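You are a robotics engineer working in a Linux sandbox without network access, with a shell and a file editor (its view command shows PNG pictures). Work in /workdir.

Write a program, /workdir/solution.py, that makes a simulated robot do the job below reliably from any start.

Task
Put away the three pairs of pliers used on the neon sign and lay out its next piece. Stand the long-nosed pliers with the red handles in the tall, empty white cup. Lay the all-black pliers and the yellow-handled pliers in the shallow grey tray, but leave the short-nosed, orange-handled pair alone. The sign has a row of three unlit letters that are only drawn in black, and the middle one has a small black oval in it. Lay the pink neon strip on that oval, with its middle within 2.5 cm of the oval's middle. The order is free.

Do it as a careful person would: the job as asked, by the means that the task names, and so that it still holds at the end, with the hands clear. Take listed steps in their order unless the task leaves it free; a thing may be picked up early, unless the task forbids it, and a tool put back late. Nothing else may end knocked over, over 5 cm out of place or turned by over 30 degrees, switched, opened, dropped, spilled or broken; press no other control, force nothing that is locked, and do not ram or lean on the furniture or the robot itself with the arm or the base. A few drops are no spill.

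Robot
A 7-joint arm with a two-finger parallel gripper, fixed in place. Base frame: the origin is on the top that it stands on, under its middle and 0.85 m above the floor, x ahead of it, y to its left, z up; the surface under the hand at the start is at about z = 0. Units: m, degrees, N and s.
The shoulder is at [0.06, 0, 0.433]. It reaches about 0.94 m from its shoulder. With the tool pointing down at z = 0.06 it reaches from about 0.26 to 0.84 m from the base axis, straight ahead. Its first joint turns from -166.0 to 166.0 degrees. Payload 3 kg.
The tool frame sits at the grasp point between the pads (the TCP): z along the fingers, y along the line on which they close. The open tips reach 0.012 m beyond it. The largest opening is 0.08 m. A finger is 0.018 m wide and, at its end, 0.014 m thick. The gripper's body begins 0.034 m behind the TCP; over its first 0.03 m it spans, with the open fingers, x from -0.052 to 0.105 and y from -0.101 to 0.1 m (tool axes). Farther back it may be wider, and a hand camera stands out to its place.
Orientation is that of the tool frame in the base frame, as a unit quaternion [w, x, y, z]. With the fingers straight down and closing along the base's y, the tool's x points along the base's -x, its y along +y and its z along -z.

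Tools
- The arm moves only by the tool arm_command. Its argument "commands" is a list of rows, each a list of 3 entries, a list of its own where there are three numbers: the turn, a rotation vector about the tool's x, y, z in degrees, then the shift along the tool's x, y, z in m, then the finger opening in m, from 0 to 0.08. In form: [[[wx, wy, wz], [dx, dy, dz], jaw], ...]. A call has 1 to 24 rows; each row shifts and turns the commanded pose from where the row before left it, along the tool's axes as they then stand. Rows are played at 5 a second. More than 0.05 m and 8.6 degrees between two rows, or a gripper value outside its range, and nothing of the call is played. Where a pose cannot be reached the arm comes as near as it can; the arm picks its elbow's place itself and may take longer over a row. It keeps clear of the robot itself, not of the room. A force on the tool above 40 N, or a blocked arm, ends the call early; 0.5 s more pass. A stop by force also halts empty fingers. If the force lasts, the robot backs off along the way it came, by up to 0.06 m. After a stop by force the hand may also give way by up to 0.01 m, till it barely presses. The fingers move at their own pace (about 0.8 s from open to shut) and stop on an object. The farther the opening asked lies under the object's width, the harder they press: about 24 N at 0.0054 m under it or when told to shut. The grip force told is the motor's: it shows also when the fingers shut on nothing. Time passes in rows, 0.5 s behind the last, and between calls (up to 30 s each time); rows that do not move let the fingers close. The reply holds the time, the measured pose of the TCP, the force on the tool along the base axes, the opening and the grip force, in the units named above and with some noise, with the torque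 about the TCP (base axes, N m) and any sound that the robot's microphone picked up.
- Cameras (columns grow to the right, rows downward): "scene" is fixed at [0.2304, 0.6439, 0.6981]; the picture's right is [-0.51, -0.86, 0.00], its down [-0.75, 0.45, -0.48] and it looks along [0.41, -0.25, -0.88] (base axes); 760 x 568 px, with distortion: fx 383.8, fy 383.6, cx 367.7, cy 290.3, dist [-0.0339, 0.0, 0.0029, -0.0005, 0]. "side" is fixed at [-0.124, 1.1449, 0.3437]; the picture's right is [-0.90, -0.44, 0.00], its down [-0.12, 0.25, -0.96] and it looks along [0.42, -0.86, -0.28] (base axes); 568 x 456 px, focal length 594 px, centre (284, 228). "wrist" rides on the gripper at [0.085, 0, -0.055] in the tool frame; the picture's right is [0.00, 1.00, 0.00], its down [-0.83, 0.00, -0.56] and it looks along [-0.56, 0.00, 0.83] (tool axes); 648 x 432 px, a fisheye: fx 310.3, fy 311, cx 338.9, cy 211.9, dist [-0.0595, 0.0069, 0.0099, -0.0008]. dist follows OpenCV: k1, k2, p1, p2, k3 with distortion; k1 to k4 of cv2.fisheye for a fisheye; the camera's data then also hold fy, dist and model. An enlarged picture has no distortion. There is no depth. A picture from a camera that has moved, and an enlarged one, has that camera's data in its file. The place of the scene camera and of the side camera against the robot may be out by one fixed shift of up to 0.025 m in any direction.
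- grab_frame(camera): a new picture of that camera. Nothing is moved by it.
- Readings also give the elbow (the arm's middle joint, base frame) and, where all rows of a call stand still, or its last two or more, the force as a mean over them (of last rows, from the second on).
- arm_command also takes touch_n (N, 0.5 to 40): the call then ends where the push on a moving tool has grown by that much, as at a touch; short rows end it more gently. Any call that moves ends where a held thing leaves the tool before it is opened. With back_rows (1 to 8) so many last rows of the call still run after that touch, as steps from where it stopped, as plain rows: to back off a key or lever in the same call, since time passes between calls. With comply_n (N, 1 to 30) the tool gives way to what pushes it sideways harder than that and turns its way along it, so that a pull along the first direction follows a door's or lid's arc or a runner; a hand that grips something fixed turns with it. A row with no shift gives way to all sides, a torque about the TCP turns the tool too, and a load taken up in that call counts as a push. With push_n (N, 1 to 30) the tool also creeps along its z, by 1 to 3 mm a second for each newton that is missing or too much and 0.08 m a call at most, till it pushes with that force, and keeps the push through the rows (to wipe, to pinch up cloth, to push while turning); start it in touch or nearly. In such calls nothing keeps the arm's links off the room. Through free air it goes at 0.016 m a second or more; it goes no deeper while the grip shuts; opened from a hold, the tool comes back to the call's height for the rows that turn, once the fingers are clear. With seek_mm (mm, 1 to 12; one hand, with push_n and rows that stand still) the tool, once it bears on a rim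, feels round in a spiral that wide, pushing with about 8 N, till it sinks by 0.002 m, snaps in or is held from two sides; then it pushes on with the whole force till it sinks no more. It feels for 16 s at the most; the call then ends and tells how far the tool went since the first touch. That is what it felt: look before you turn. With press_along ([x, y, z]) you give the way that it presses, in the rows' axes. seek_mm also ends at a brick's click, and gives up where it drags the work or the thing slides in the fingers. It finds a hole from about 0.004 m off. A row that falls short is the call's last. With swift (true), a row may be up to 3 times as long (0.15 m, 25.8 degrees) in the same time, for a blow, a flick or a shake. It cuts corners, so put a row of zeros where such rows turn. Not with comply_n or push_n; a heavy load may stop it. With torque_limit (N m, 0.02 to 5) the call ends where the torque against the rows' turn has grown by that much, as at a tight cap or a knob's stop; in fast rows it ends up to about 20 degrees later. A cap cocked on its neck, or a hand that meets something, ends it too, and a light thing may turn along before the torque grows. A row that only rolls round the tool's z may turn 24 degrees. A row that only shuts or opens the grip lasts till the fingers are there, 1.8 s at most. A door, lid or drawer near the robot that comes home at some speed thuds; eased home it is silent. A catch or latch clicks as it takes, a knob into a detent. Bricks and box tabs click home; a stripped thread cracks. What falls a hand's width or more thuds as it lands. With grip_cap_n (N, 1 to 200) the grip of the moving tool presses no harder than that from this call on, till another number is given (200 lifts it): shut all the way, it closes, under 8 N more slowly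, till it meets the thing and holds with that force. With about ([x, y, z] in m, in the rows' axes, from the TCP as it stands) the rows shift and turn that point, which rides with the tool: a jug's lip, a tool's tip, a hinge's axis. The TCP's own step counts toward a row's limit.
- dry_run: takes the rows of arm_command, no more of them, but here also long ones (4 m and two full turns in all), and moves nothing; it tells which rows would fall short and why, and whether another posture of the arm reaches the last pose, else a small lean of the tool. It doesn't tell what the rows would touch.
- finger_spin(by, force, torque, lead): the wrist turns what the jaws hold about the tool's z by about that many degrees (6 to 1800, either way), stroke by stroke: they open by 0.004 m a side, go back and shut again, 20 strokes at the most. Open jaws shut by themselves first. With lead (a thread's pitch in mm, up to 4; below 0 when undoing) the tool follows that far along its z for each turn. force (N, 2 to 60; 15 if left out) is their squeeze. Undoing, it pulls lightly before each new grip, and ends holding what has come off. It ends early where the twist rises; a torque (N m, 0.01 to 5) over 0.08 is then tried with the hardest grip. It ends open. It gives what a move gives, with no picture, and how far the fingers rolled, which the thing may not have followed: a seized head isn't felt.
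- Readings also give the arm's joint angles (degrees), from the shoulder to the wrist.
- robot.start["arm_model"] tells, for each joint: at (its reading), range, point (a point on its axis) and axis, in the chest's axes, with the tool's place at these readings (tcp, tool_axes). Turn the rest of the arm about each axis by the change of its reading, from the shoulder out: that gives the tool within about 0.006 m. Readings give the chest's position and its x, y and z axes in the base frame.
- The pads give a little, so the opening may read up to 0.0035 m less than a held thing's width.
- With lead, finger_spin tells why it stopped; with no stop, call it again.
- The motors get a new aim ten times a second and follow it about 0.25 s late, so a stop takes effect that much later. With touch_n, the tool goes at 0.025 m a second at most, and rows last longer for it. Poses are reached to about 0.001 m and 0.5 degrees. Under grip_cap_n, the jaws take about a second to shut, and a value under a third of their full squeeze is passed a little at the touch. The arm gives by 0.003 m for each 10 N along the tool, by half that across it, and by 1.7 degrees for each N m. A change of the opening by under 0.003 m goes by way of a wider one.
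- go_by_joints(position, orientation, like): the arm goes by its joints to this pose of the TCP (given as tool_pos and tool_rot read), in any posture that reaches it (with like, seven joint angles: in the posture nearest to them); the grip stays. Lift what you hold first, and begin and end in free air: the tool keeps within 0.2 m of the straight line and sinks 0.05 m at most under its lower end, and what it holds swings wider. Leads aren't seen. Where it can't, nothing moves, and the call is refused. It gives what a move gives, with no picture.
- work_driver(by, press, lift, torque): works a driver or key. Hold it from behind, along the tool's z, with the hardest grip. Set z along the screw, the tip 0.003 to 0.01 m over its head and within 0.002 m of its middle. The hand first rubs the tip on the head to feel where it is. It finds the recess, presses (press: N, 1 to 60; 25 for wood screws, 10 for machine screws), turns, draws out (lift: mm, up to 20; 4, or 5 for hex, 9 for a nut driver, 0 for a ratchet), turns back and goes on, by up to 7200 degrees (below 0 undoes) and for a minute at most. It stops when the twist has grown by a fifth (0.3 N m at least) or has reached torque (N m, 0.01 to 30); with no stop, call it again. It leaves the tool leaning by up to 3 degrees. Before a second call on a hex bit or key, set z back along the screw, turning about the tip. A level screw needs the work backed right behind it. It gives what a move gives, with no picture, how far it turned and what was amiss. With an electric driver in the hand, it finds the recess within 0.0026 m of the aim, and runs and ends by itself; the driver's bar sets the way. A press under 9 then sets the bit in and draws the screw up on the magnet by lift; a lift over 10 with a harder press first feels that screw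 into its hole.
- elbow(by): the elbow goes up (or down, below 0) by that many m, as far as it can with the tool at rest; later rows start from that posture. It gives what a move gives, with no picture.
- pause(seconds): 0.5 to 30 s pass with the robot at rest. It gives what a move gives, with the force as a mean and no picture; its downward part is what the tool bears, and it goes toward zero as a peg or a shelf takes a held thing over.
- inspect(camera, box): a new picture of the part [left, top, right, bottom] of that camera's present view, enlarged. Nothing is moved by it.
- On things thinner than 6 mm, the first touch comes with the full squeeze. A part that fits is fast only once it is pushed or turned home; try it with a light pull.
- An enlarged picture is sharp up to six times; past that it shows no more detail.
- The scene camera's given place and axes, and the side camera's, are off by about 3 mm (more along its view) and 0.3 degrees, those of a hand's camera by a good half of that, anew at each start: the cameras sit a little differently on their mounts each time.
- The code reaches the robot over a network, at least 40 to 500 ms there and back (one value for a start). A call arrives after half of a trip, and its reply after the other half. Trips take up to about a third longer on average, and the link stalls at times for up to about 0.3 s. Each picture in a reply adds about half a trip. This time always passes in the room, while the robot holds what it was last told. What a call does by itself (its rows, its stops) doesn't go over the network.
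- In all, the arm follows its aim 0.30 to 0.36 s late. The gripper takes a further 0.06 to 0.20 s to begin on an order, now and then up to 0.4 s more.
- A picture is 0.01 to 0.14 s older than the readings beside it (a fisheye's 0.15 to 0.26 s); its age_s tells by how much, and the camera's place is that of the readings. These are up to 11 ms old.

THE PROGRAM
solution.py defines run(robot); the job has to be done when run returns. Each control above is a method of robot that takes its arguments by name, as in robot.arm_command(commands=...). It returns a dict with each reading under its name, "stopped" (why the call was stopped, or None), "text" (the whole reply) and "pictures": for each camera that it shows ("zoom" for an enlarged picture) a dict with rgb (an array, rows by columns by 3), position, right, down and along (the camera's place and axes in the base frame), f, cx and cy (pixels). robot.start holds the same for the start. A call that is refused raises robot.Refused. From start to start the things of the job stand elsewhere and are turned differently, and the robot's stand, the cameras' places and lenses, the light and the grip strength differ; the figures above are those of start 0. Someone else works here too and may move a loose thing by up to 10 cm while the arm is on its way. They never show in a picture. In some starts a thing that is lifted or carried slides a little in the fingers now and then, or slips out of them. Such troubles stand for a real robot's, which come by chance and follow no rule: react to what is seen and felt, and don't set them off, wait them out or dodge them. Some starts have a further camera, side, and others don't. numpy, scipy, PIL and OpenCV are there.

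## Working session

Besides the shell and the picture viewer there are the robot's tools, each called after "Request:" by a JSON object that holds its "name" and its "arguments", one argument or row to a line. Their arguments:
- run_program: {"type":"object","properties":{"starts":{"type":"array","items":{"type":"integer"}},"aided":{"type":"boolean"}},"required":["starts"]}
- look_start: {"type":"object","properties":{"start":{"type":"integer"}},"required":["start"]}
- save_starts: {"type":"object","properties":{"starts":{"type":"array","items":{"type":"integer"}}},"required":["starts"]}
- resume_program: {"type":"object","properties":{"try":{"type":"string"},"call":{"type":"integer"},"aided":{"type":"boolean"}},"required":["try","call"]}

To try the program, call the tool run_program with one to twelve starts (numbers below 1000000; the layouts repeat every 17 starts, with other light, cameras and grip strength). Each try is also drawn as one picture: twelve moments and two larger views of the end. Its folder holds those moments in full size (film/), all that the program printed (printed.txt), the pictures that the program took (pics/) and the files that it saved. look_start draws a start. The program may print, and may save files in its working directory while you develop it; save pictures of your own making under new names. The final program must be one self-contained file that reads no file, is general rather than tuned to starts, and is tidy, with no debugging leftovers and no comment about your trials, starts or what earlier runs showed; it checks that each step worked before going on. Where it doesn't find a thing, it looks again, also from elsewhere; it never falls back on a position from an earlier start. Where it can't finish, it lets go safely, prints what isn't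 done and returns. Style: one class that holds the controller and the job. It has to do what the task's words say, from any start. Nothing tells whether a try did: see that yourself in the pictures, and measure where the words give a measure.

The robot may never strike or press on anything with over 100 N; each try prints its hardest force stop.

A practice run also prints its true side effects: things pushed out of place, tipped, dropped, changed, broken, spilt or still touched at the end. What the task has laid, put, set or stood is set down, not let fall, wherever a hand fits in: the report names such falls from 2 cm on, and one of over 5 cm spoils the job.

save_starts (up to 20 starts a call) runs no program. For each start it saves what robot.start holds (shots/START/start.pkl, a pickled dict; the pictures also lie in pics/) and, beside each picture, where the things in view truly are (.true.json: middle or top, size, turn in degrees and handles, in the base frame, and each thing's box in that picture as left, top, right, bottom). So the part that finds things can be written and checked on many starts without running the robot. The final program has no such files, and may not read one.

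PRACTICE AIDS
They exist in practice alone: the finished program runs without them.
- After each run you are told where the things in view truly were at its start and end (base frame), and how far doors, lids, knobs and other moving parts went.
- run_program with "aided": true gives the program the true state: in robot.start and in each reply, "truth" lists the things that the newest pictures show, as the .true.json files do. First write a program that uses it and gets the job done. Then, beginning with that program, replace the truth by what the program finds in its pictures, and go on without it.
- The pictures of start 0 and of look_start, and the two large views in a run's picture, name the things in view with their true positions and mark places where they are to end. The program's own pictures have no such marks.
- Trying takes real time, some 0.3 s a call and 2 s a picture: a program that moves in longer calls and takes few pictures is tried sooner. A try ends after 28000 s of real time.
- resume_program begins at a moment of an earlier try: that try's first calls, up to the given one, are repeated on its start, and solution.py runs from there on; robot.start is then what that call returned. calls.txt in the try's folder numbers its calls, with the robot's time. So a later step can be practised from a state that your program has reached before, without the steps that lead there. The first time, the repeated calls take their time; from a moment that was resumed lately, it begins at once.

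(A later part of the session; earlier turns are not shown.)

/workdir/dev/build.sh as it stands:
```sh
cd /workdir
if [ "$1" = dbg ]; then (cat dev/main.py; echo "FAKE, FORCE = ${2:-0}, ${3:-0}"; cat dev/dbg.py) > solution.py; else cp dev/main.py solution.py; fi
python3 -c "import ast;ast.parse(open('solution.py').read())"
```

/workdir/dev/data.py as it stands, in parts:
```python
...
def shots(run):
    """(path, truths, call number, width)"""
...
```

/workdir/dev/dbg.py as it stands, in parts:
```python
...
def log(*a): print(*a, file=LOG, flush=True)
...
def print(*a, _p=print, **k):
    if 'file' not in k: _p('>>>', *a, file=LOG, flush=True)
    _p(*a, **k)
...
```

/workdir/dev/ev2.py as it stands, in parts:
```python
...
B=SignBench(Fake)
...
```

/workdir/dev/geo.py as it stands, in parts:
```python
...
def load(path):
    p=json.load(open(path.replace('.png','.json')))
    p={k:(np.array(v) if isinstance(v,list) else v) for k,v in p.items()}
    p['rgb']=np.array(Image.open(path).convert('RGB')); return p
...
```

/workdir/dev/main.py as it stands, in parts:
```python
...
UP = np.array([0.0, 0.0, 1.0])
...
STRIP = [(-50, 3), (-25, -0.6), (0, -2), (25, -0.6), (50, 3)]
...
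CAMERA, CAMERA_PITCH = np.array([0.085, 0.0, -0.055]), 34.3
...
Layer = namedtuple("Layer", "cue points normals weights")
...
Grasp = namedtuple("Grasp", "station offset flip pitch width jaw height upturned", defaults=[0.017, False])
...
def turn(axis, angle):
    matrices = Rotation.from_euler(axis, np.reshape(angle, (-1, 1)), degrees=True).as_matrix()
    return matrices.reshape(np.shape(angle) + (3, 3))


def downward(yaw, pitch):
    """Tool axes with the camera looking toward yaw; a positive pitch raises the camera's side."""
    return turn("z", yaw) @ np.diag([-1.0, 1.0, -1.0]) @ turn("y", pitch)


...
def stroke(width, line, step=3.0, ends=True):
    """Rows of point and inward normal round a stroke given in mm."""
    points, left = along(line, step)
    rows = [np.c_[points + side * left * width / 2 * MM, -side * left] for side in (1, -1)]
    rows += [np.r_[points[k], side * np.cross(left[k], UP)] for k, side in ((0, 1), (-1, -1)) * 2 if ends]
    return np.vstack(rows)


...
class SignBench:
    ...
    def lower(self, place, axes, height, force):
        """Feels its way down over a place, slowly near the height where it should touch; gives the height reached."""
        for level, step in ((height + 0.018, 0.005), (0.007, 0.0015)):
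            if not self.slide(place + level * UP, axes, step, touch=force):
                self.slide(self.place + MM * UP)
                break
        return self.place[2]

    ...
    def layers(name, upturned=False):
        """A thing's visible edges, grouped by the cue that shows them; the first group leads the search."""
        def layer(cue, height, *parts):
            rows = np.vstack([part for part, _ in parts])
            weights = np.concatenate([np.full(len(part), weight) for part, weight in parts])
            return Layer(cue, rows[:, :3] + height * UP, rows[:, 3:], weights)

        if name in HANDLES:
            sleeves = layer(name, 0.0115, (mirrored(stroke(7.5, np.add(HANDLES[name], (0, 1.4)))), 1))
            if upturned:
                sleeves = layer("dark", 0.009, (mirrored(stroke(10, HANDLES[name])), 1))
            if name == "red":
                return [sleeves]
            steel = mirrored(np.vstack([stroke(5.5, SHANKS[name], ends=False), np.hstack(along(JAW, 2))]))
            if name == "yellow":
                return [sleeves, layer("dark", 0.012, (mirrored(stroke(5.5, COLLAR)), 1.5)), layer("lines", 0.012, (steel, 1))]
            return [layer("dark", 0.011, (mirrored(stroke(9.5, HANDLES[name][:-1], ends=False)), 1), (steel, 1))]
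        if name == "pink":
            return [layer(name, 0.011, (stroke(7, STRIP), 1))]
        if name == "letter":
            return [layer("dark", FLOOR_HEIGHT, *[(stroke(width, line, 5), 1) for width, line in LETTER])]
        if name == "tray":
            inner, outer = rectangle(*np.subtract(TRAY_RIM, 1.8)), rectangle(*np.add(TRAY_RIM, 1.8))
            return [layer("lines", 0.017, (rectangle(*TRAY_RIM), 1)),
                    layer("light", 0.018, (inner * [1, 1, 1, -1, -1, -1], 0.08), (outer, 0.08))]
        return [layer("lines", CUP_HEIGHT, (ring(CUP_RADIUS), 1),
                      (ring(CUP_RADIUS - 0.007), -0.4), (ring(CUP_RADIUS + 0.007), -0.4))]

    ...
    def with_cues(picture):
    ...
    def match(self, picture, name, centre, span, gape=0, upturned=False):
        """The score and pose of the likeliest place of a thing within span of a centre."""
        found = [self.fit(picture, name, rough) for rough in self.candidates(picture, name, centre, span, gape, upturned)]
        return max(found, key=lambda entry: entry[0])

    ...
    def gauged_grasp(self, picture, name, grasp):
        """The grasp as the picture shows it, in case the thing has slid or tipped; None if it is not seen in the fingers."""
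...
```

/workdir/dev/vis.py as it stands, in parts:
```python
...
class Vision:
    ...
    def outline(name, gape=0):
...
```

View /workdir/dev/a.png

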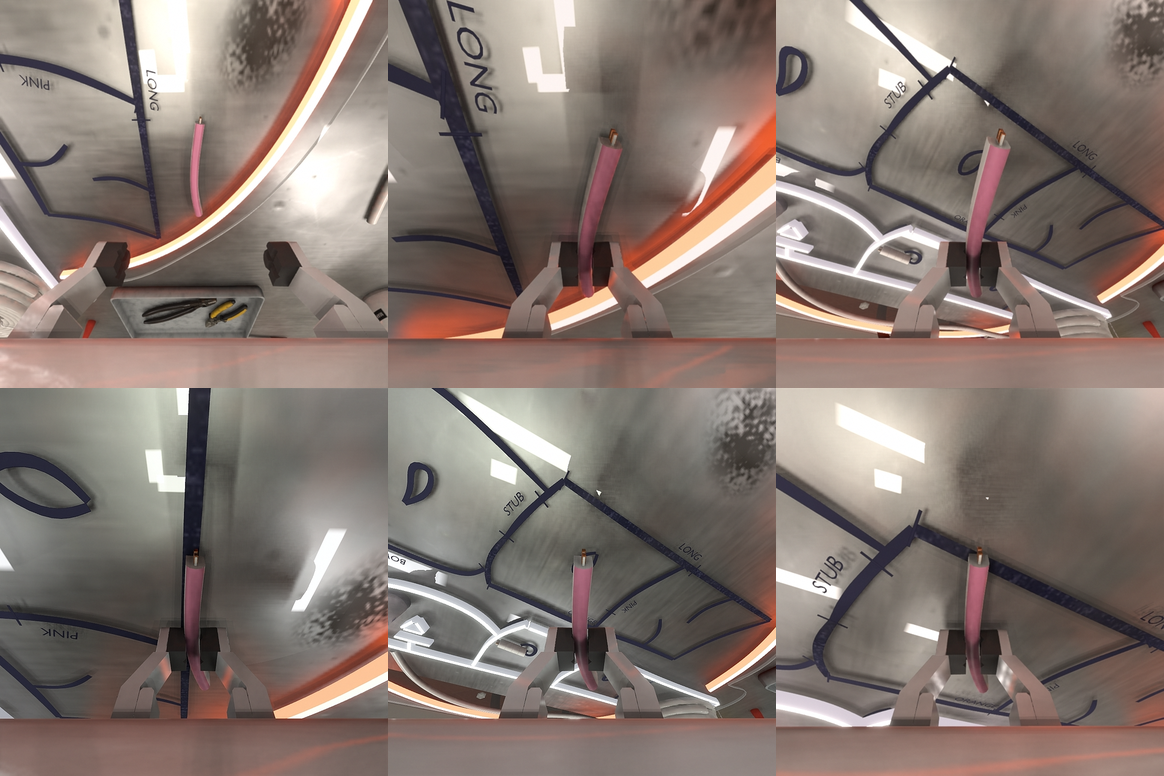

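```bash
cd /workdir/dev && cat ev2.py; for f in t3 t4 t5 t6; do echo "--- $f"; head -30 $f.py | cut -c1-220; done
```

```text
import sys,time
from data import *
from main import *
import main
class Fake: start=pickle.load(open('/workdir/shots/0/start.pkl','rb'))
B=SignBench(Fake)
def cases(runs,name,every=1):
    seen=set()
    for run in runs:
        for f,T,n,w in shots(run):
            if name not in T: continue
            p=json.load(open(f.replace('.png','.json')));p={k:np.array(v) for k,v in p.items()};t=T[name]
            key=(run,)+tuple(np.round(np.r_[p['position']*30,t[:2]*100]))
            if key in seen: continue
            seen.add(key)
            ends=[(0,),(0,)] if name in('tray','cup') else {'black':(.02,-.13),'yellow':(0,-.09),'red':(-.02,-.1),'pink':(-.05,.05)}[name]
            if t[3]<0.045 and all(inview(p,np.r_[t[:2],t[3]]+e*heading(t[2])) for e in ends) and np.linalg.norm(p['position'][:2]-t[:2])<0.45: yield run,n,f,t,p['position'][2]
if __name__=='__main__':
  name=sys.argv[1]
  for run,n,f,t,z in cases(sys.argv[2].split(','),name):
    p=B.with_cues(load(f));t0=time.time()
    r=[B.fit(p,name,c) for g in ((0,) if z>.5 else (0,8)) for c in B.candidates(p,name,t,0.2 if z<.5 else .4,g)]
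    r=sorted([x for x in r if B.has_hue(p,name,x[1])],key=lambda x:-x[0])
    ok=lambda x:np.linalg.norm(x[1][:2]-t[:2])<0.025 and abs(wrapped((x[1][2]-t[2])*(2 if name=='pink' else 1)))<20
    good=[x for x in r if ok(x)];bad=[x for x in r if not ok(x)]
    s=f'{run[1:3]}/{run[9:]} #{n} z{z:.2f} '
    if good:
        q,pose=good[0];e=(pose[:2]-t[:2])@turn('z',t[2])[:2,:2]*1e3
        q2,p2=B.fit(p,name,pose,False)
        s+=f'{q:.2f} e({e[0]:.0f},{e[1]:.0f}) g{pose[3]:.0f} free {q2:.2f} l{p2[4]*1e3:.0f} t{p2[5]:.0f}'
    else: s+='MISS'
    if bad: s+=f' | {bad[0][0]:.2f} {B.fit(p,name,bad[0][1],False)[0]:.2f}'
    print(s,(f'TILT{t[4]:.0f} z{t[3]}' if t[4]>2 else ''),flush=True)
--- t3
import sys; sys.argv=['',"00[7-9]|01"]
from cups import *
for run,n,full,p,pose,q in CUPS:
    B.poses['cup']=pose; print(run,n,full,f'{q:.2f}',f'{B.handles_in_cup(p):.3f}')
--- t4
from ev2 import *
rng=np.random.default_rng(0)
for d in sorted(glob.glob('/workdir/runs/01[234]*')):
    run=os.path.basename(d);calls={}
    for l in open(d+'/log.txt'):
        m=re.match(r'#(\d+) PIC',l)
        if m: n=int(m[1])
        if 'UNMOVED tray' in l: calls[n]=1
    for f,T,n,w in shots(run):
        if n in calls:
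            p=B.with_cues(load(f));t=np.r_[T['tray'][:3],0,0]
            q0,p0=B.fit(p,'tray',t)
            fk=[]
            for k in range(8):
                sh=rng.uniform(0.025,0.1)*heading(rng.uniform(0,360));f0=t+np.r_[sh[:2],rng.uniform(-15,15),0,0]
                fk.append(B.fit(p,'tray',f0)[0])
            print(f'{q0:.2f} d{np.linalg.norm((p0-t)[:2])*1e3:.0f} f{sorted(fk)[-2]:.2f},{sorted(fk)[3]:.2f}',end='; ')
--- t5
from ev2 import *
for flip,pitch in ((0,0),(180,25),(0,20)):
    g=Grasp(-.05,0,flip,pitch,0,0);pose=np.array([.5,.1,40.,0,0]);pl,ax=B.hand_at(pose,g)
    print((ax@downward(flip,pitch)[0]).round(3),heading(40.).round(3))
g=Grasp(-.087,0,180,25,0,0);B.poses['cup']=np.array([.1,.6,0,0,0]);P=B.plan_insertion(g);print((P.axes@downward(180,25)[0]).round(3),P.height)
--- t6
from ev2 import *
tiles=[]
for run in ('014_start10','014_start12','014_start15','013_start7','014_start11','012_start5'):
    L=open(f'/workdir/runs/{run}/log.txt').read().split('\n');calls=[]
    for l in L:
        m=re.match(r'#(\d+) PIC',l)
        if m: n=int(m[1])
        if 'GRASP yellow' in l: calls.append(n)
    S={s[2]:s for s in shots(run)};a,b=(B.with_cues(load(S[c][0])) for c in calls[:2]);t=np.r_[S[calls[0]][1]['yellow'][:3],0,0]
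    B.poses={};B.spot(a,'yellow',t,0.05);B.spot_again(b,'yellow');pose=B.poses['yellow'];B.spot_tubes((a,b),ground(pose))
    ob=B.obstacles('yellow');body=B.body('yellow',pose[3]);out=[]
    for st in (-28,-33,-38,-43,-52,-62):
        ac=body[np.abs(body[:,0]-st*MM)<.01,1]
        out.append(f'{st}:'+'/'.join(f'{ob.query(laid(B.footprint(Grasp(st*MM,0,0,0,0,np.ptp(ac)+2*sl)),pose))[0].min()*1e3:.0f}' for sl in (.003,.004,.006)))
    print(run,' '.join(out))
    im=cv2.cvtColor(b['rgb'],cv2.COLOR_RGB2BGR)
    for P,col in ((B.tubes+.015*UP,(255,0,0)),(laid(B.footprint(Grasp(-.038,0,0,0,0,.06)),pose)+.005*UP,(0,255,0))):
        for q in P-b['position']:
            z=q@b['along'];cv2.circle(im,(int(q@b['right']/z*b['f']+b['cx']),int(q@b['down']/z*b['f']+b['cy'])),1,col)
    tiles.append(im[50:450,124:524])
cv2.imwrite('a.png',np.hstack(tiles[:3]))
```

```bash
cd /workdir/dev && cat > t7.py <<'E'
from ev2 import *
from multiprocessing import Pool
cases=[]
for d in sorted(glob.glob('/workdir/runs/01[2-5]*')):
    run=os.path.basename(d);S={s[2]:s for s in shots(run)};n=None;tool=None;g=None
    for l in open(d+'/log.txt'):
        m=re.match(r'#(\d+) PIC',l)
        if m: n=int(m[1])
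        m=re.match(r'#\d+ arm t=\S+ (\[.*?\])',l)
        if m: tool=np.array(json.loads(m[1]))
        m=re.search(r'GRASP pink (\[.*?\])',l)
        if m: g=Grasp(*json.loads(m[1]))
        if 'GAUGE pink' in l and n in S and 'pink' in S[n][1]: cases.append((run,n,S[n][0],S[n][1]['pink'],tool,g))
print(len(cases))
def one(a):
    (run,n,f,t,tool,g),(h,L,we,wd)=a
    p=B.with_cues(load(f))
    cam=np.array([p['right'],p['down'],p['along']]).T
    rel=np.array([[0,1,0],[-np.cos(np.radians(CAMERA_PITCH)),0,-np.sin(np.radians(CAMERA_PITCH))],[-np.sin(np.radians(CAMERA_PITCH)),0,np.cos(np.radians(CAMERA_PITCH))]]).T
    axes=cam@rel.T
    B.reading={'tool_pos':tool,'tool_rot':np.roll(Rotation.from_matrix(axes).as_quat(),1)}
    line=[(-L,3),(-25,-.6),(0,-2),(25,-.6),(L,3)]
    rows=stroke(wd,line); w=np.ones(len(rows)); w[-4:]=we
    B.layers=lambda *a:[Layer('pink',rows[:,:3]+h*UP,rows[:,3:],w)]
    lengthwise=axes@downward(g.flip,g.pitch)[0]
    true=(tool-np.r_[t[:2],t[3]])@lengthwise
    g=g._replace(height=tool[2]-t[3]+.01)
    r=B.gauged_grasp(p,'pink',g)
    return np.nan if r is None else (r.station-true)*1e3
if __name__=='__main__':
  with Pool(8) as P:
    for par in ((.011,50,1,7),(.011,50,4,7),(.013,50,4,7),(.013,52,4,7),(.015,52,4,7),(.015,50,4,7),(.013,51,8,7)):
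        e=np.array(P.map(one,[(c,par) for c in cases]));print(par,np.nanmean(e).round(1),np.nanstd(e).round(1),np.nanmax(np.abs(e)).round(1),np.isnan(e).sum(),flush=True)
E
nproc; time python3 t7.py
```

```text
2
38
(0.011, 50, 1, 7) -1.3 6.8 25.4 0
(0.011, 50, 4, 7) -6.0 13.2 61.5 0
(0.013, 50, 4, 7) -2.4 6.0 24.8 0
(0.013, 52, 4, 7) -2.0 6.9 28.9 0
(0.015, 52, 4, 7) -0.1 7.9 31.9 0
(0.015, 50, 4, 7) 0.2 6.8 26.8 0
(0.013, 51, 8, 7) -3.4 6.8 35.2 0
real	0m31.210s
user	0m55.177s
sys	0m5.722s
```

```bash
cd /workdir/dev && sed -i 's/^    for par in .*/    for par in ((.011,50,1,7),(.013,50,4,7),(.015,50,4,7),(.015,50,4,6),(.014,50,6,7),(.014,49,4,7)):/; s/np.isnan(e).sum(),flush=True)/np.round(e).astype(int).tolist(),flush=True)/' t7.py && python3 t7.py
```

```text
38
(0.011, 50, 1, 7) -1.3 6.8 25.4 [5, 4, 0, 4, -1, -1, -4, -5, -23, -25, 2, 2, 3, 4, 4, -4, -3, -1, -3, 3, 4, -8, -3, -7, 3, -1, -7, -6, 3, 3, 3, 6, 6, -6, -6, 3, 3, 3]
(0.013, 50, 4, 7) -2.4 6.0 24.8 [2, 3, 1, 3, -3, -3, -6, -6, -24, -25, 0, 2, 2, 0, 0, -5, -2, 0, -2, -1, 0, -7, -2, -6, -1, 0, -5, -6, 0, -1, -1, 0, 4, -5, -5, 5, -2, 4]
(0.015, 50, 4, 7) 0.2 6.8 26.8 [5, 5, 4, 4, -1, -1, -2, -3, -23, -27, 5, 7, 2, 4, 4, -2, -1, 2, 0, 3, 7, -4, 0, -4, 2, 4, -2, -2, 1, 0, 2, 6, 6, -3, -2, 2, 5, 5]
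(0.015, 50, 4, 6) 0.6 7.3 26.8 [6, 8, 6, 6, -2, -2, -2, -2, -26, -27, 6, 7, 4, 4, 5, -2, -1, 2, -1, 6, 11, -3, 0, -4, 2, 2, -2, -2, 2, 1, 5, 3, 7, -2, -2, 2, 5, 6]
(0.014, 50, 6, 7) -2.0 6.7 28.9 [1, 4, 4, 5, -3, -3, -5, -4, -26, -29, 0, 4, 0, 0, 1, -3, -2, 1, -1, -1, 0, -5, -1, -4, 0, 1, -3, -5, 0, -1, 0, 5, 4, -3, -4, 1, -2, 0]
(0.014, 49, 4, 7) -1.5 7.0 31.9 [4, 4, 4, 3, -2, -1, -5, -4, -25, -32, 1, 4, 3, 1, 1, -4, -1, 2, 0, 0, 1, -5, -1, -4, 0, 2, -4, -4, 0, 0, 1, 4, 6, -3, -3, 0, 2, 1]
```

```bash
cd /workdir/dev && cat > t8.py <<'E'
from ev2 import *
runs=[os.path.basename(d) for d in sorted(glob.glob('/workdir/runs/01[345]*'))]
C=list(cases(runs,'pink'))[::3]
print(len(C))
P=[(B.with_cues(load(c[2])),c) for c in C]
for h,we in ((.011,1),(.013,4),(.014,4)):
    rows=stroke(7,STRIP); w=np.ones(len(rows)); w[-4:]=we
    B.layers=lambda *a:[Layer('pink',rows[:,:3]+h*UP,rows[:,3:],w)]
    R=[]
    for p,(run,n,f,t,z) in P:
        q,pose=B.match(p,'pink',t,0.06)
        R.append([z,q,*((pose[:2]-t[:2])@turn('z',t[2])[:2,:2]*1e3)])
    R=np.array(R)
    for lo,hi in ((0,.25),(.25,.5),(.5,1)):
        r=R[(R[:,0]>lo)&(R[:,0]<=hi)];print(h,we,lo,len(r),'q',r[:,1].min().round(2),np.median(r[:,1]).round(2),'e',np.abs(r[:,2:]).mean(0).round(1),np.abs(r[:,2:]).max(0).round(1))
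E
time python3 t8.py
```

```text
57
0.011 1 0 14 q 0.32 0.93 e [9.9 5.2] [49.7 42.2]
0.011 1 0.25 24 q 0.89 0.91 e [2.5 0.7] [9.  1.8]
0.011 1 0.5 19 q 0.82 0.88 e [2.6 1.9] [7.7 6.7]
0.013 4 0 14 q 0.32 0.94 e [7.8 4.8] [49.6 41.8]
0.013 4 0.25 24 q 0.89 0.91 e [2.2 0.7] [7. 2.]
0.013 4 0.5 19 q 0.81 0.88 e [2.3 2. ] [6.5 5.5]
0.014 4 0 14 q 0.12 0.93 e [6.  4.8] [42.4 44.9]
0.014 4 0.25 24 q 0.88 0.91 e [2.1 0.8] [6.2 2.2]
0.014 4 0.5 19 q 0.81 0.88 e [2.3 2.1] [5.9 4.8]
real	0m13.673s
user	0m13.184s
sys	0m0.423s
```

```bash
cd /workdir && python3 - <<'E'
p='dev/main.py'; s=open(p).read()
s=s.replace("            return [layer(name, 0.011, (stroke(7, STRIP), 1))]\n","            outline = stroke(7, STRIP)\n            return [layer(name, 0.0135, (outline, 1), (outline[-2:], 6))]\n")
s=s.replace("(0.007, 0.0015)):","(0.007, 0.0012)):")
open(p,'w').write(s)
E
sh dev/build.sh dbg; grep -n "0.0012" dev/main.py
```

```text
297:        for level, step in ((height + 0.018, 0.005), (0.007, 0.0012)):
593:        changes = np.array(list(product(np.arange(-10, 11) * 0.003, np.arange(-2, 3) * 0.0012, (0, -0.003, 0.003), range(-60, 61, 5))))
```

Request:
{"name": "run_program", "arguments": {
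  "starts": [111,112,113,114,115,116,117,118,124]
}}

```text
start 111: the program ran to its end; ended at 319 s after 159 calls; force stops 0; side effects: none; picture: runs/017_start111/film.png
truly, at the start (base frame, m): long nose pliers middle [0.45, 0.006, 0.009], turned -104.0 degrees; white pen cup top [0.107, 0.6, 0.004], turned -86.0 degrees; black side pliers middle [0.528, -0.007, 0.009], turned 87.0 degrees; tray for cut strokes top [0.413, 0.65, 0.003], turned 90.0 degrees; yellow and black pliers middle [0.578, -0.079, 0.009], turned 113.0 degrees; pink neon piece middle [0.397, 0.328, 0.01], turned 90.0 degrees; upper letter outline top [0.485, 0.192, 0.004], turned 90.0 degrees; neon sign middle [0.622, 0.176, 0.008], turned 90.0 degrees; segment middle [0.669, 0.164, 0.01], turned to 0.0 degrees (shut -60.0, open 60.0); segment middle [0.668, 0.154, 0.01], turned to 0.0 degrees (shut -60.0, open 60.0); segment middle [0.667, 0.144, 0.01], turned to 0.0 degrees (shut -60.0, open 60.0); longer bendable neon piece middle [0.666, 0.132, 0.01], turned 84.0 degrees; moving handle of the long nose pliers middle [0.471, 0.022, 0.009], turned to 0.0 degrees (shut 0.0, open 32.0); moving handle of the black side pliers middle [0.51, -0.006, 0.009], turned to 0.0 degrees (shut 0.0, open 32.0); glue bottle middle [0.65, 0.0, 0.044], turned 110.0 degrees; length of soft neon flex middle [0.186, 0.239, 0.005]
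truly, at the end (base frame, m): long nose pliers middle [0.1, 0.598, 0.082], turned -18.0 degrees; white pen cup top [0.109, 0.6, 0.004], turned -86.0 degrees; black side pliers middle [0.442, 0.628, 0.009], turned 29.0 degrees; tray for cut strokes top [0.413, 0.65, 0.003], turned 90.0 degrees; yellow and black pliers middle [0.352, 0.667, 0.009], turned 62.0 degrees; pink neon piece middle [0.494, 0.17, 0.01], turned 34.0 degrees; upper letter outline top [0.485, 0.192, 0.004], turned 90.0 degrees; moving handle of the long nose pliers middle [0.096, 0.616, 0.101], turned to -0.0 degrees (shut 0.0, open 32.0); marker pen middle [0.23, 0.8, 0.009], turned 170.0 degrees; moving handle of the yellow and black pliers middle [0.332, 0.671, 0.009], turned to -0.0 degrees (shut 0.0, open 32.0); sponge middle [0.21, 0.93, 0.016]
truly, parts that move: segment turns from -60 (shut) to 60 (open) degrees: 0 at the start, 0 to 0 on the way, 0 at the end; segment turns from -60 (shut) to 60 (open) degrees: 0 at the start, 0 to 0 on the way, 0 at the end; segment turns from -60 (shut) to 60 (open) degrees: 0 at the start, 0 to 0 on the way, 0 at the end; moving handle of the long nose pliers turns from 0 (shut) to 32 (open) degrees: 0 at the start, 0 to 0 on the way, -0 at the end; moving handle of the black side pliers turns from 0 (shut) to 32 (open) degrees: 0 at the start, 0 to 0 on the way, 0 at the end; moving handle of the yellow and black pliers turns from 0 (shut) to 32 (open) degrees: -0 at the start, -0 to -0 on the way, -0 at the end; segment turns from -60 (shut) to 60 (open) degrees: -0 at the start, -0 to -0 on the way, -0 at the end; segment turns from -60 (shut) to 60 (open) degrees: -0 at the start, -0 to -0 on the way, -0 at the end
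All done.

start 112: the program ran to its end; ended at 365 s after 177 calls; force stops 0; side effects: none; picture: runs/017_start112/film.png
truly, at the start (base frame, m): long nose pliers middle [0.45, 0.056, 0.009], turned -104.0 degrees; white pen cup top [0.094, 0.47, 0.004], turned -32.0 degrees; black side pliers middle [0.528, 0.043, 0.009], turned 87.0 degrees; tray for cut strokes top [0.413, 0.7, 0.003], turned 90.0 degrees; yellow and black pliers middle [0.578, -0.029, 0.009], turned 113.0 degrees; pink neon piece middle [0.397, 0.378, 0.01], turned 90.0 degrees; upper letter outline top [0.485, 0.242, 0.004], turned 90.0 degrees; length of soft neon flex middle [0.186, 0.289, 0.005]; moving handle of the long nose pliers middle [0.471, 0.072, 0.009], turned to 0.0 degrees (shut 0.0, open 32.0)
truly, at the end (base frame, m): long nose pliers middle [0.083, 0.467, 0.083], turned -18.0 degrees; white pen cup top [0.095, 0.47, 0.004], turned -32.0 degrees; black side pliers middle [0.44, 0.686, 0.009], turned -151.0 degrees; tray for cut strokes top [0.413, 0.7, 0.003], turned 90.0 degrees; yellow and black pliers middle [0.351, 0.697, 0.009], turned 64.0 degrees; pink neon piece middle [0.493, 0.218, 0.01], turned 34.0 degrees; upper letter outline top [0.485, 0.242, 0.004], turned 90.0 degrees; moving handle of the long nose pliers middle [0.084, 0.488, 0.102], turned to 6.0 degrees (shut 0.0, open 32.0); length of soft neon flex middle [0.186, 0.289, 0.005]
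truly, parts that move: moving handle of the long nose pliers turns from 0 (shut) to 32 (open) degrees: 0 at the start, 0 to 6 on the way, 6 at the end; moving handle of the black side pliers turns from 0 (shut) to 32 (open) degrees: 0 at the start, 0 to 0 on the way, 0 at the end; moving handle of the yellow and black pliers turns from 0 (shut) to 32 (open) degrees: -0 at the start, -0 to -0 on the way, -0 at the end; segment turns from -60 (shut) to 60 (open) degrees: 0 at the start, 0 to 0 on the way, 0 at the end; segment turns from -60 (shut) to 60 (open) degrees: 0 at the start, 0 to 0 on the way, 0 at the end; segment turns from -60 (shut) to 60 (open) degrees: -0 at the start, -0 to -0 on the way, -0 at the end; segment turns from -60 (shut) to 60 (open) degrees: 0 at the start, 0 to 0 on the way, 0 at the end; segment turns from -60 (shut) to 60 (open) degrees: 0 at the start, 0 to 0 on the way, 0 at the end
yellow pliers into the tray: it slipped out of the fingers
All done.

start 113: the program ran to its end; ended at 941 s after 395 calls; force stops 0; side effects: pliers yellow tipped; picture: runs/017_start113/film.png
truly, at the start (base frame, m): long nose pliers middle [0.45, 0.106, 0.009], turned -104.0 degrees; white pen cup top [0.159, 0.692, 0.004], turned 98.0 degrees; black side pliers middle [0.528, 0.093, 0.009], turned 87.0 degrees; tray for cut strokes top [0.412, 0.75, 0.003], turned 90.0 degrees; yellow and black pliers middle [0.578, 0.021, 0.009], turned 113.0 degrees; pink neon piece middle [0.397, 0.428, 0.01], turned 90.0 degrees; upper letter outline top [0.485, 0.293, 0.004], turned 90.0 degrees; moving handle of the long nose pliers middle [0.47, 0.122, 0.009], turned to 0.0 degrees (shut 0.0, open 32.0); moving handle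 of the black side pliers middle [0.51, 0.094, 0.009], turned to 0.0 degrees (shut 0.0, open 32.0); soldering iron middle [0.398, -0.123, 0.107], turned -54.0 degrees; moving handle of the yellow and black pliers middle [0.563, 0.008, 0.009], turned to -0.0 degrees (shut 0.0, open 32.0); glue bottle middle [0.65, 0.1, 0.044], turned 110.0 degrees; longer bendable neon piece middle [0.666, 0.232, 0.01], turned 84.0 degrees; shorter bendable neon piece middle [0.654, -0.028, 0.01], turned -10.0 degrees; segment middle [0.667, 0.245, 0.01], turned to 0.0 degrees (shut -60.0, open 60.0); segment middle [0.664, -0.029, 0.01], turned to -0.0 degrees (shut -60.0, open 60.0)
truly, at the end (base frame, m): long nose pliers middle [0.152, 0.688, 0.082], turned -19.0 degrees; white pen cup top [0.161, 0.693, 0.004], turned 98.0 degrees; black side pliers middle [0.343, 0.748, 0.009], turned -120.0 degrees; tray for cut strokes top [0.412, 0.75, 0.003], turned 90.0 degrees; yellow and black pliers middle [0.517, 0.323, 0.009], turned 157.0 degrees; pink neon piece middle [0.495, 0.272, 0.015], turned 32.0 degrees; upper letter outline top [0.485, 0.293, 0.004], turned 90.0 degrees; moving handle of the long nose pliers middle [0.148, 0.706, 0.1], turned to -0.0 degrees (shut 0.0, open 32.0); moving handle of the black side pliers middle [0.359, 0.739, 0.009], turned to -0.0 degrees (shut 0.0, open 32.0); marker pen middle [0.23, 0.9, 0.009], turned 170.0 degrees
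truly, parts that move: moving handle of the long nose pliers turns from 0 (shut) to 32 (open) degrees: 0 at the start, 0 to 0.1 on the way, -0 at the end; moving handle of the black side pliers turns from 0 (shut) to 32 (open) degrees: 0 at the start, 0 to 0 on the way, -0 at the end; moving handle of the yellow and black pliers turns from 0 (shut) to 32 (open) degrees: -0 at the start, -0 to 0.2 on the way, 0 at the end; segment turns from -60 (shut) to 60 (open) degrees: 0 at the start, 0 to 0 on the way, 0 at the end; segment turns from -60 (shut) to 60 (open) degrees: -0 at the start, -0 to -0 on the way, -0 at the end; segment turns from -60 (shut) to 60 (open) degrees: 0 at the start, 0 to 0 on the way, 0 at the end; temperature dial turns from 0 (shut) to 270 (open) degrees: 180 at the start, 180 to 180 on the way, 180 at the end; segment turns from -60 (shut) to 60 (open) degrees: 0 at the start, 0 to 0 on the way, 0 at the end
yellow pliers into the tray: it slipped out of the fingers
yellow pliers into the tray: it slipped out of the fingers
yellow pliers into the tray: nothing like the yellow one was found
red pliers into the cup: the fingers did not get round it
pink strip onto the oval: something is in the way
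yellow pliers into the tray: nothing like the yellow one was found
yellow pliers into the tray: nothing like the yellow one was found
Not done: yellow pliers into the tray

start 114: the program ran to its end; ended at 347 s after 159 calls; force stops 0; side effects: none; picture: runs/017_start114/film.png
truly, at the start (base frame, m): long nose pliers middle [0.45, 0.006, 0.009], turned -104.0 degrees; white pen cup top [0.03, 0.577, 0.004], turned 178.0 degrees; black side pliers middle [0.528, -0.007, 0.009], turned 87.0 degrees; tray for cut strokes top [0.413, 0.65, 0.003], turned 90.0 degrees; yellow and black pliers middle [0.578, -0.079, 0.009], turned 113.0 degrees; pink neon piece middle [0.397, 0.328, 0.01], turned 90.0 degrees; upper letter outline top [0.485, 0.192, 0.004], turned 90.0 degrees; moving handle of the long nose pliers middle [0.471, 0.022, 0.009], turned to 0.0 degrees (shut 0.0, open 32.0); moving handle of the black side pliers middle [0.51, -0.006, 0.009], turned to 0.0 degrees (shut 0.0, open 32.0); neon sign middle [0.622, 0.176, 0.008], turned 90.0 degrees; segment middle [0.667, 0.144, 0.01], turned to 0.0 degrees (shut -60.0, open 60.0); longer bendable neon piece middle [0.666, 0.132, 0.01], turned 84.0 degrees; segment middle [0.668, 0.154, 0.01], turned to 0.0 degrees (shut -60.0, open 60.0); segment middle [0.669, 0.164, 0.01], turned to 0.0 degrees (shut -60.0, open 60.0); glue bottle middle [0.65, 0.0, 0.044], turned 110.0 degrees; moving handle of the yellow and black pliers middle [0.563, -0.092, 0.009], turned to -0.0 degrees (shut 0.0, open 32.0)
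truly, at the end (base frame, m): long nose pliers middle [0.024, 0.567, 0.082], turned -5.0 degrees; white pen cup top [0.031, 0.577, 0.004], turned 178.0 degrees; black side pliers middle [0.438, 0.631, 0.009], turned 28.0 degrees; tray for cut strokes top [0.413, 0.65, 0.003], turned 90.0 degrees; yellow and black pliers middle [0.369, 0.687, 0.009], turned 31.0 degrees; pink neon piece middle [0.493, 0.17, 0.01], turned 33.0 degrees; upper letter outline top [0.485, 0.192, 0.004], turned 90.0 degrees; moving handle of the long nose pliers middle [0.015, 0.584, 0.1], turned to 0.0 degrees (shut 0.0, open 32.0); marker pen middle [0.23, 0.8, 0.009], turned 170.0 degrees
truly, parts that move: moving handle of the long nose pliers turns from 0 (shut) to 32 (open) degrees: 0 at the start, 0 to 0 on the way, 0 at the end; moving handle of the black side pliers turns from 0 (shut) to 32 (open) degrees: 0 at the start, 0 to 0 on the way, 0 at the end; segment turns from -60 (shut) to 60 (open) degrees: 0 at the start, 0 to 0 on the way, 0 at the end; segment turns from -60 (shut) to 60 (open) degrees: 0 at the start, 0 to 0 on the way, 0 at the end; segment turns from -60 (shut) to 60 (open) degrees: 0 at the start, 0 to 0 on the way, 0 at the end; moving handle of the yellow and black pliers turns from 0 (shut) to 32 (open) degrees: -0 at the start, -0 to -0 on the way, -0 at the end; segment turns from -60 (shut) to 60 (open) degrees: -0 at the start, -0 to -0 on the way, -0 at the end; segment turns from -60 (shut) to 60 (open) degrees: -0 at the start, -0 to -0 on the way, -0 at the end
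All done.

start 115: the program ran to its end; ended at 314 s after 159 calls; force stops 0; side effects: none; picture: runs/017_start115/film.png
truly, at the start (base frame, m): long nose pliers middle [0.45, 0.056, 0.009], turned -104.0 degrees; white pen cup top [0.182, 0.693, 0.004], turned 161.0 degrees; black side pliers middle [0.528, 0.043, 0.009], turned 87.0 degrees; tray for cut strokes top [0.413, 0.7, 0.003], turned 90.0 degrees; yellow and black pliers middle [0.578, -0.029, 0.009], turned 113.0 degrees; pink neon piece middle [0.397, 0.378, 0.01], turned 90.0 degrees; upper letter outline top [0.485, 0.242, 0.004], turned 90.0 degrees; length of soft neon flex middle [0.186, 0.289, 0.005]
truly, at the end (base frame, m): long nose pliers middle [0.174, 0.693, 0.082], turned -23.0 degrees; white pen cup top [0.183, 0.693, 0.004], turned 161.0 degrees; black side pliers middle [0.44, 0.678, 0.009], turned -152.0 degrees; tray for cut strokes top [0.412, 0.7, 0.003], turned 90.0 degrees; yellow and black pliers middle [0.355, 0.704, 0.009], turned -147.0 degrees; pink neon piece middle [0.501, 0.222, 0.01], turned 33.0 degrees; upper letter outline top [0.485, 0.242, 0.004], turned 90.0 degrees; moving handle of the long nose pliers middle [0.173, 0.711, 0.101], turned to 0.0 degrees (shut 0.0, open 32.0); marker pen middle [0.23, 0.85, 0.009], turned 170.0 degrees; moving handle of the yellow and black pliers middle [0.371, 0.69, 0.009], turned to -0.0 degrees (shut 0.0, open 32.0); small spray bottle trigger middle [0.21, 1.069, 0.18], turned to -0.0 degrees (shut 0.0, open 20.0); moving handle of the black side pliers middle [0.449, 0.662, 0.009], turned to 0.0 degrees (shut 0.0, open 32.0); sponge middle [0.21, 0.98, 0.016]
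truly, parts that move: moving handle of the black side pliers turns from 0 (shut) to 32 (open) degrees: 0 at the start, 0 to 0 on the way, 0 at the end; moving handle of the long nose pliers turns from 0 (shut) to 32 (open) degrees: 0 at the start, 0 to 0 on the way, 0 at the end; segment turns from -60 (shut) to 60 (open) degrees: 0 at the start, 0 to 0 on the way, 0 at the end; moving handle of the yellow and black pliers turns from 0 (shut) to 32 (open) degrees: -0 at the start, -0 to -0 on the way, -0 at the end; segment turns from -60 (shut) to 60 (open) degrees: 0 at the start, 0 to 0 on the way, 0 at the end; segment turns from -60 (shut) to 60 (open) degrees: -0 at the start, -0 to -0 on the way, -0 at the end; segment turns from -60 (shut) to 60 (open) degrees: 0 at the start, 0 to 0 on the way, 0 at the end; segment turns from -60 (shut) to 60 (open) degrees: 0 at the start, 0 to 0 on the way, 0 at the end
All done.

start 116: the program ran to its end; ended at 362 s after 177 calls; force stops 0; side effects: none; picture: runs/017_start116/film.png
truly, at the start (base frame, m): long nose pliers middle [0.45, 0.056, 0.009], turned -104.0 degrees; white pen cup top [0.081, 0.575, 0.004], turned -40.0 degrees; black side pliers middle [0.528, 0.043, 0.009], turned 87.0 degrees; tray for cut strokes top [0.412, 0.7, 0.003], turned 90.0 degrees; yellow and black pliers middle [0.578, -0.029, 0.009], turned 113.0 degrees; pink neon piece middle [0.397, 0.378, 0.01], turned 90.0 degrees; upper letter outline top [0.485, 0.243, 0.004], turned 90.0 degrees; moving handle of the long nose pliers middle [0.471, 0.072, 0.009], turned to 0.0 degrees (shut 0.0, open 32.0); moving handle of the black side pliers middle [0.51, 0.044, 0.009], turned to 0.0 degrees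 (shut 0.0, open 32.0); neon sign middle [0.622, 0.226, 0.008], turned 90.0 degrees; glue bottle middle [0.65, 0.05, 0.044], turned 110.0 degrees; longer bendable neon piece middle [0.666, 0.182, 0.01], turned 84.0 degrees; segment middle [0.667, 0.195, 0.01], turned to 0.0 degrees (shut -60.0, open 60.0); segment middle [0.668, 0.205, 0.01], turned to 0.0 degrees (shut -60.0, open 60.0); segment middle [0.669, 0.215, 0.01], turned to 0.0 degrees (shut -60.0, open 60.0); moving handle of the yellow and black pliers middle [0.563, -0.042, 0.009], turned to -0.0 degrees (shut 0.0, open 32.0)
truly, at the end (base frame, m): long nose pliers middle [0.075, 0.566, 0.082], turned -8.0 degrees; white pen cup top [0.083, 0.573, 0.004], turned -41.0 degrees; black side pliers middle [0.427, 0.679, 0.009], turned -151.0 degrees; tray for cut strokes top [0.412, 0.7, 0.003], turned 90.0 degrees; yellow and black pliers middle [0.351, 0.7, 0.009], turned 61.0 degrees; pink neon piece middle [0.493, 0.223, 0.01], turned 34.0 degrees; upper letter outline top [0.485, 0.243, 0.004], turned 90.0 degrees; moving handle of the long nose pliers middle [0.067, 0.583, 0.1], turned to -0.0 degrees (shut 0.0, open 32.0); moving handle of the yellow and black pliers middle [0.331, 0.704, 0.009], turned to -0.0 degrees (shut 0.0, open 32.0); marker pen middle [0.23, 0.85, 0.009], turned 170.0 degrees
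truly, parts that move: moving handle of the long nose pliers turns from 0 (shut) to 32 (open) degrees: 0 at the start, 0 to 0 on the way, -0 at the end; moving handle of the black side pliers turns from 0 (shut) to 32 (open) degrees: 0 at the start, 0 to 0 on the way, 0 at the end; segment turns from -60 (shut) to 60 (open) degrees: 0 at the start, 0 to 0 on the way, 0 at the end; segment turns from -60 (shut) to 60 (open) degrees: 0 at the start, 0 to 0 on the way, 0 at the end; segment turns from -60 (shut) to 60 (open) degrees: 0 at the start, 0 to 0 on the way, 0 at the end; moving handle of the yellow and black pliers turns from 0 (shut) to 32 (open) degrees: -0 at the start, -0 to -0 on the way, -0 at the end; segment turns from -60 (shut) to 60 (open) degrees: -0 at the start, -0 to -0 on the way, -0 at the end; temperature dial turns from 0 (shut) to 270 (open) degrees: 180 at the start, 180 to 180 on the way, 180 at the end
pink strip onto the oval: the fingers did not get round it
All done.

start 117: the program ran to its end; ended at 426 s after 181 calls; force stops 0; side effects: none; picture: runs/017_start117/film.png
truly, at the start (base frame, m): long nose pliers middle [0.45, 0.006, 0.009], turned -104.0 degrees; white pen cup top [0.067, 0.562, 0.004], turned 20.0 degrees; black side pliers middle [0.528, -0.007, 0.009], turned 87.0 degrees; tray for cut strokes top [0.412, 0.65, 0.003], turned 90.0 degrees; yellow and black pliers middle [0.578, -0.079, 0.009], turned 113.0 degrees; pink neon piece middle [0.397, 0.328, 0.01], turned 90.0 degrees; upper letter outline top [0.485, 0.193, 0.004], turned 90.0 degrees; soldering iron middle [0.398, -0.223, 0.107], turned -54.0 degrees; moving handle of the black side pliers middle [0.51, -0.006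, 0.009], turned to 0.0 degrees (shut 0.0, open 32.0); moving handle of the long nose pliers middle [0.471, 0.022, 0.009], turned to 0.0 degrees (shut 0.0, open 32.0); moving handle of the yellow and black pliers middle [0.563, -0.092, 0.009], turned to -0.0 degrees (shut 0.0, open 32.0); glue bottle middle [0.65, 0.0, 0.044], turned 110.0 degrees; temperature dial middle [0.436, -0.279, 0.066], turned to 180.0 degrees (shut 0.0, open 270.0); soldering station middle [0.382, -0.27, 0.057], turned 120.0 degrees; longer bendable neon piece middle [0.666, 0.132, 0.01], turned 84.0 degrees; segment middle [0.668, 0.155, 0.01], turned to 0.0 degrees (shut -60.0, open 60.0)
truly, at the end (base frame, m): long nose pliers middle [0.061, 0.554, 0.082], turned -12.0 degrees; white pen cup top [0.069, 0.561, 0.004], turned 20.0 degrees; black side pliers middle [0.436, 0.622, 0.009], turned 29.0 degrees; tray for cut strokes top [0.412, 0.65, 0.003], turned 90.0 degrees; yellow and black pliers middle [0.354, 0.668, 0.009], turned 65.0 degrees; pink neon piece middle [0.502, 0.171, 0.01], turned 35.0 degrees; upper letter outline top [0.485, 0.193, 0.004], turned 90.0 degrees; moving handle of the long nose pliers middle [0.054, 0.572, 0.1], turned to 0.0 degrees (shut 0.0, open 32.0); marker pen middle [0.23, 0.8, 0.009], turned 170.0 degrees; moving handle of the yellow and black pliers middle [0.334, 0.671, 0.009], turned to -0.0 degrees (shut 0.0, open 32.0)
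truly, parts that move: moving handle of the black side pliers turns from 0 (shut) to 32 (open) degrees: 0 at the start, 0 to 0 on the way, 0 at the end; moving handle of the long nose pliers turns from 0 (shut) to 32 (open) degrees: 0 at the start, 0 to 0 on the way, 0 at the end; moving handle of the yellow and black pliers turns from 0 (shut) to 32 (open) degrees: -0 at the start, -0 to -0 on the way, -0 at the end; temperature dial turns from 0 (shut) to 270 (open) degrees: 180 at the start, 180 to 180 on the way, 180 at the end; segment turns from -60 (shut) to 60 (open) degrees: 0 at the start, 0 to 0 on the way, 0 at the end; segment turns from -60 (shut) to 60 (open) degrees: 0 at the start, 0 to 0 on the way, 0 at the end; segment turns from -60 (shut) to 60 (open) degrees: 0 at the start, 0 to 0 on the way, 0 at the end; segment turns from -60 (shut) to 60 (open) degrees: 0 at the start, 0 to 0 on the way, 0 at the end
red pliers into the cup: it slipped out of the fingers
All done.

start 118: the program ran to its end; ended at 371 s after 159 calls; force stops 0; side effects: none; picture: runs/017_start118/film.png
truly, at the start (base frame, m): long nose pliers middle [0.45, 0.056, 0.009], turned -104.0 degrees; white pen cup top [0.083, 0.573, 0.004], turned 179.0 degrees; black side pliers middle [0.528, 0.043, 0.009], turned 87.0 degrees; tray for cut strokes top [0.413, 0.7, 0.003], turned 90.0 degrees; yellow and black pliers middle [0.578, -0.029, 0.009], turned 113.0 degrees; pink neon piece middle [0.397, 0.378, 0.01], turned 90.0 degrees; upper letter outline top [0.485, 0.242, 0.004], turned 90.0 degrees; length of soft neon flex middle [0.186, 0.289, 0.005]
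truly, at the end (base frame, m): long nose pliers middle [0.079, 0.567, 0.082], turned -13.0 degrees; white pen cup top [0.087, 0.572, 0.004], turned 179.0 degrees; black side pliers middle [0.432, 0.681, 0.009], turned -151.0 degrees; tray for cut strokes top [0.413, 0.7, 0.003], turned 90.0 degrees; yellow and black pliers middle [0.355, 0.704, 0.009], turned 64.0 degrees; pink neon piece middle [0.498, 0.22, 0.01], turned 34.0 degrees; upper letter outline top [0.485, 0.242, 0.004], turned 90.0 degrees; moving handle of the long nose pliers middle [0.073, 0.585, 0.1], turned to -0.0 degrees (shut 0.0, open 32.0); moving handle of the yellow and black pliers middle [0.335, 0.708, 0.009], turned to -0.0 degrees (shut 0.0, open 32.0); marker pen middle [0.23, 0.85, 0.009], turned 170.0 degrees
truly, parts that move: moving handle of the black side pliers turns from 0 (shut) to 32 (open) degrees: 0 at the start, 0 to 0 on the way, 0 at the end; moving handle of the long nose pliers turns from 0 (shut) to 32 (open) degrees: 0 at the start, 0 to 0 on the way, -0 at the end; moving handle of the yellow and black pliers turns from 0 (shut) to 32 (open) degrees: -0 at the start, -0 to -0 on the way, -0 at the end; segment turns from -60 (shut) to 60 (open) degrees: 0 at the start, 0 to 0 on the way, 0 at the end; segment turns from -60 (shut) to 60 (open) degrees: 0 at the start, 0 to 0 on the way, 0 at the end; segment turns from -60 (shut) to 60 (open) degrees: 0 at the start, 0 to 0 on the way, 0 at the end; segment turns from -60 (shut) to 60 (open) degrees: 0 at the start, 0 to 0 on the way, 0 at the end; segment turns from -60 (shut) to 60 (open) degrees: -0 at the start, -0 to -0 on the way, -0 at the end
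All done.

start 124: the program ran to its end; ended at 618 s after 270 calls; force stops 0; side effects: none; picture: runs/017_start124/film.png
truly, at the start (base frame, m): long nose pliers middle [0.322, -0.314, 0.009], turned -149.0 degrees; white pen cup top [0.348, 0.387, 0.004], turned 135.0 degrees; black side pliers middle [0.368, -0.379, 0.009], turned 42.0 degrees; tray for cut strokes top [0.751, 0.168, 0.003], turned 45.0 degrees; yellow and black pliers middle [0.353, -0.465, 0.009], turned 68.0 degrees; pink neon piece middle [0.512, -0.049, 0.01], turned 45.0 degrees; upper letter outline top [0.479, -0.207, 0.004], turned 45.0 degrees; neon sign middle [0.564, -0.315, 0.008], turned 45.0 degrees; segment middle [0.589, -0.357, 0.01], turned to 0.0 degrees (shut -60.0, open 60.0); segment middle [0.581, -0.363, 0.01], turned to 0.0 degrees (shut -60.0, open 60.0); segment middle [0.574, -0.37, 0.01], turned to 0.0 degrees (shut -60.0, open 60.0); longer bendable neon piece middle [0.564, -0.377, 0.01], turned 39.0 degrees; moving handle of the long nose pliers middle [0.348, -0.317, 0.009], turned to 0.0 degrees (shut 0.0, open 32.0); moving handle of the black side pliers middle [0.356, -0.365, 0.009], turned to 0.0 degrees (shut 0.0, open 32.0); glue bottle middle [0.46, -0.46, 0.044], turned 65.0 degrees; moving handle of the yellow and black pliers middle [0.333, -0.463, 0.009], turned to -0.0 degrees (shut 0.0, open 32.0)
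truly, at the end (base frame, m): long nose pliers middle [0.34, 0.383, 0.082], turned -36.0 degrees; white pen cup top [0.35, 0.385, 0.004], turned 135.0 degrees; black side pliers middle [0.739, 0.174, 0.009], turned -16.0 degrees; tray for cut strokes top [0.751, 0.168, 0.003], turned 45.0 degrees; yellow and black pliers middle [0.783, 0.098, 0.009], turned 19.0 degrees; pink neon piece middle [0.476, -0.23, 0.01], turned -10.0 degrees; upper letter outline top [0.479, -0.207, 0.004], turned 45.0 degrees; moving handle of the long nose pliers middle [0.341, 0.402, 0.1], turned to -0.0 degrees (shut 0.0, open 32.0)
truly, parts that move: segment turns from -60 (shut) to 60 (open) degrees: 0 at the start, 0 to 0 on the way, 0 at the end; segment turns from -60 (shut) to 60 (open) degrees: 0 at the start, 0 to 0 on the way, 0 at the end; segment turns from -60 (shut) to 60 (open) degrees: 0 at the start, 0 to 0 on the way, 0 at the end; moving handle of the long nose pliers turns from 0 (shut) to 32 (open) degrees: 0 at the start, 0 to 0 on the way, -0 at the end; moving handle of the black side pliers turns from 0 (shut) to 32 (open) degrees: 0 at the start, 0 to 0 on the way, -0 at the end; moving handle of the yellow and black pliers turns from 0 (shut) to 32 (open) degrees: -0 at the start, -0 to -0 on the way, 0 at the end; segment turns from -60 (shut) to 60 (open) degrees: -0 at the start, -0 to -0 on the way, -0 at the end; segment turns from -60 (shut) to 60 (open) degrees: -0 at the start, -0 to -0 on the way, -0 at the end
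yellow pliers into the tray: it slipped out of the fingers
yellow pliers into the tray: it slipped out of the fingers
yellow pliers into the tray: it slipped out of the fingers
yellow pliers into the tray: it slipped out of the fingers
yellow pliers into the tray: it slipped out of the fingers
pink strip onto the oval: it slipped out of the fingers
All done.
```

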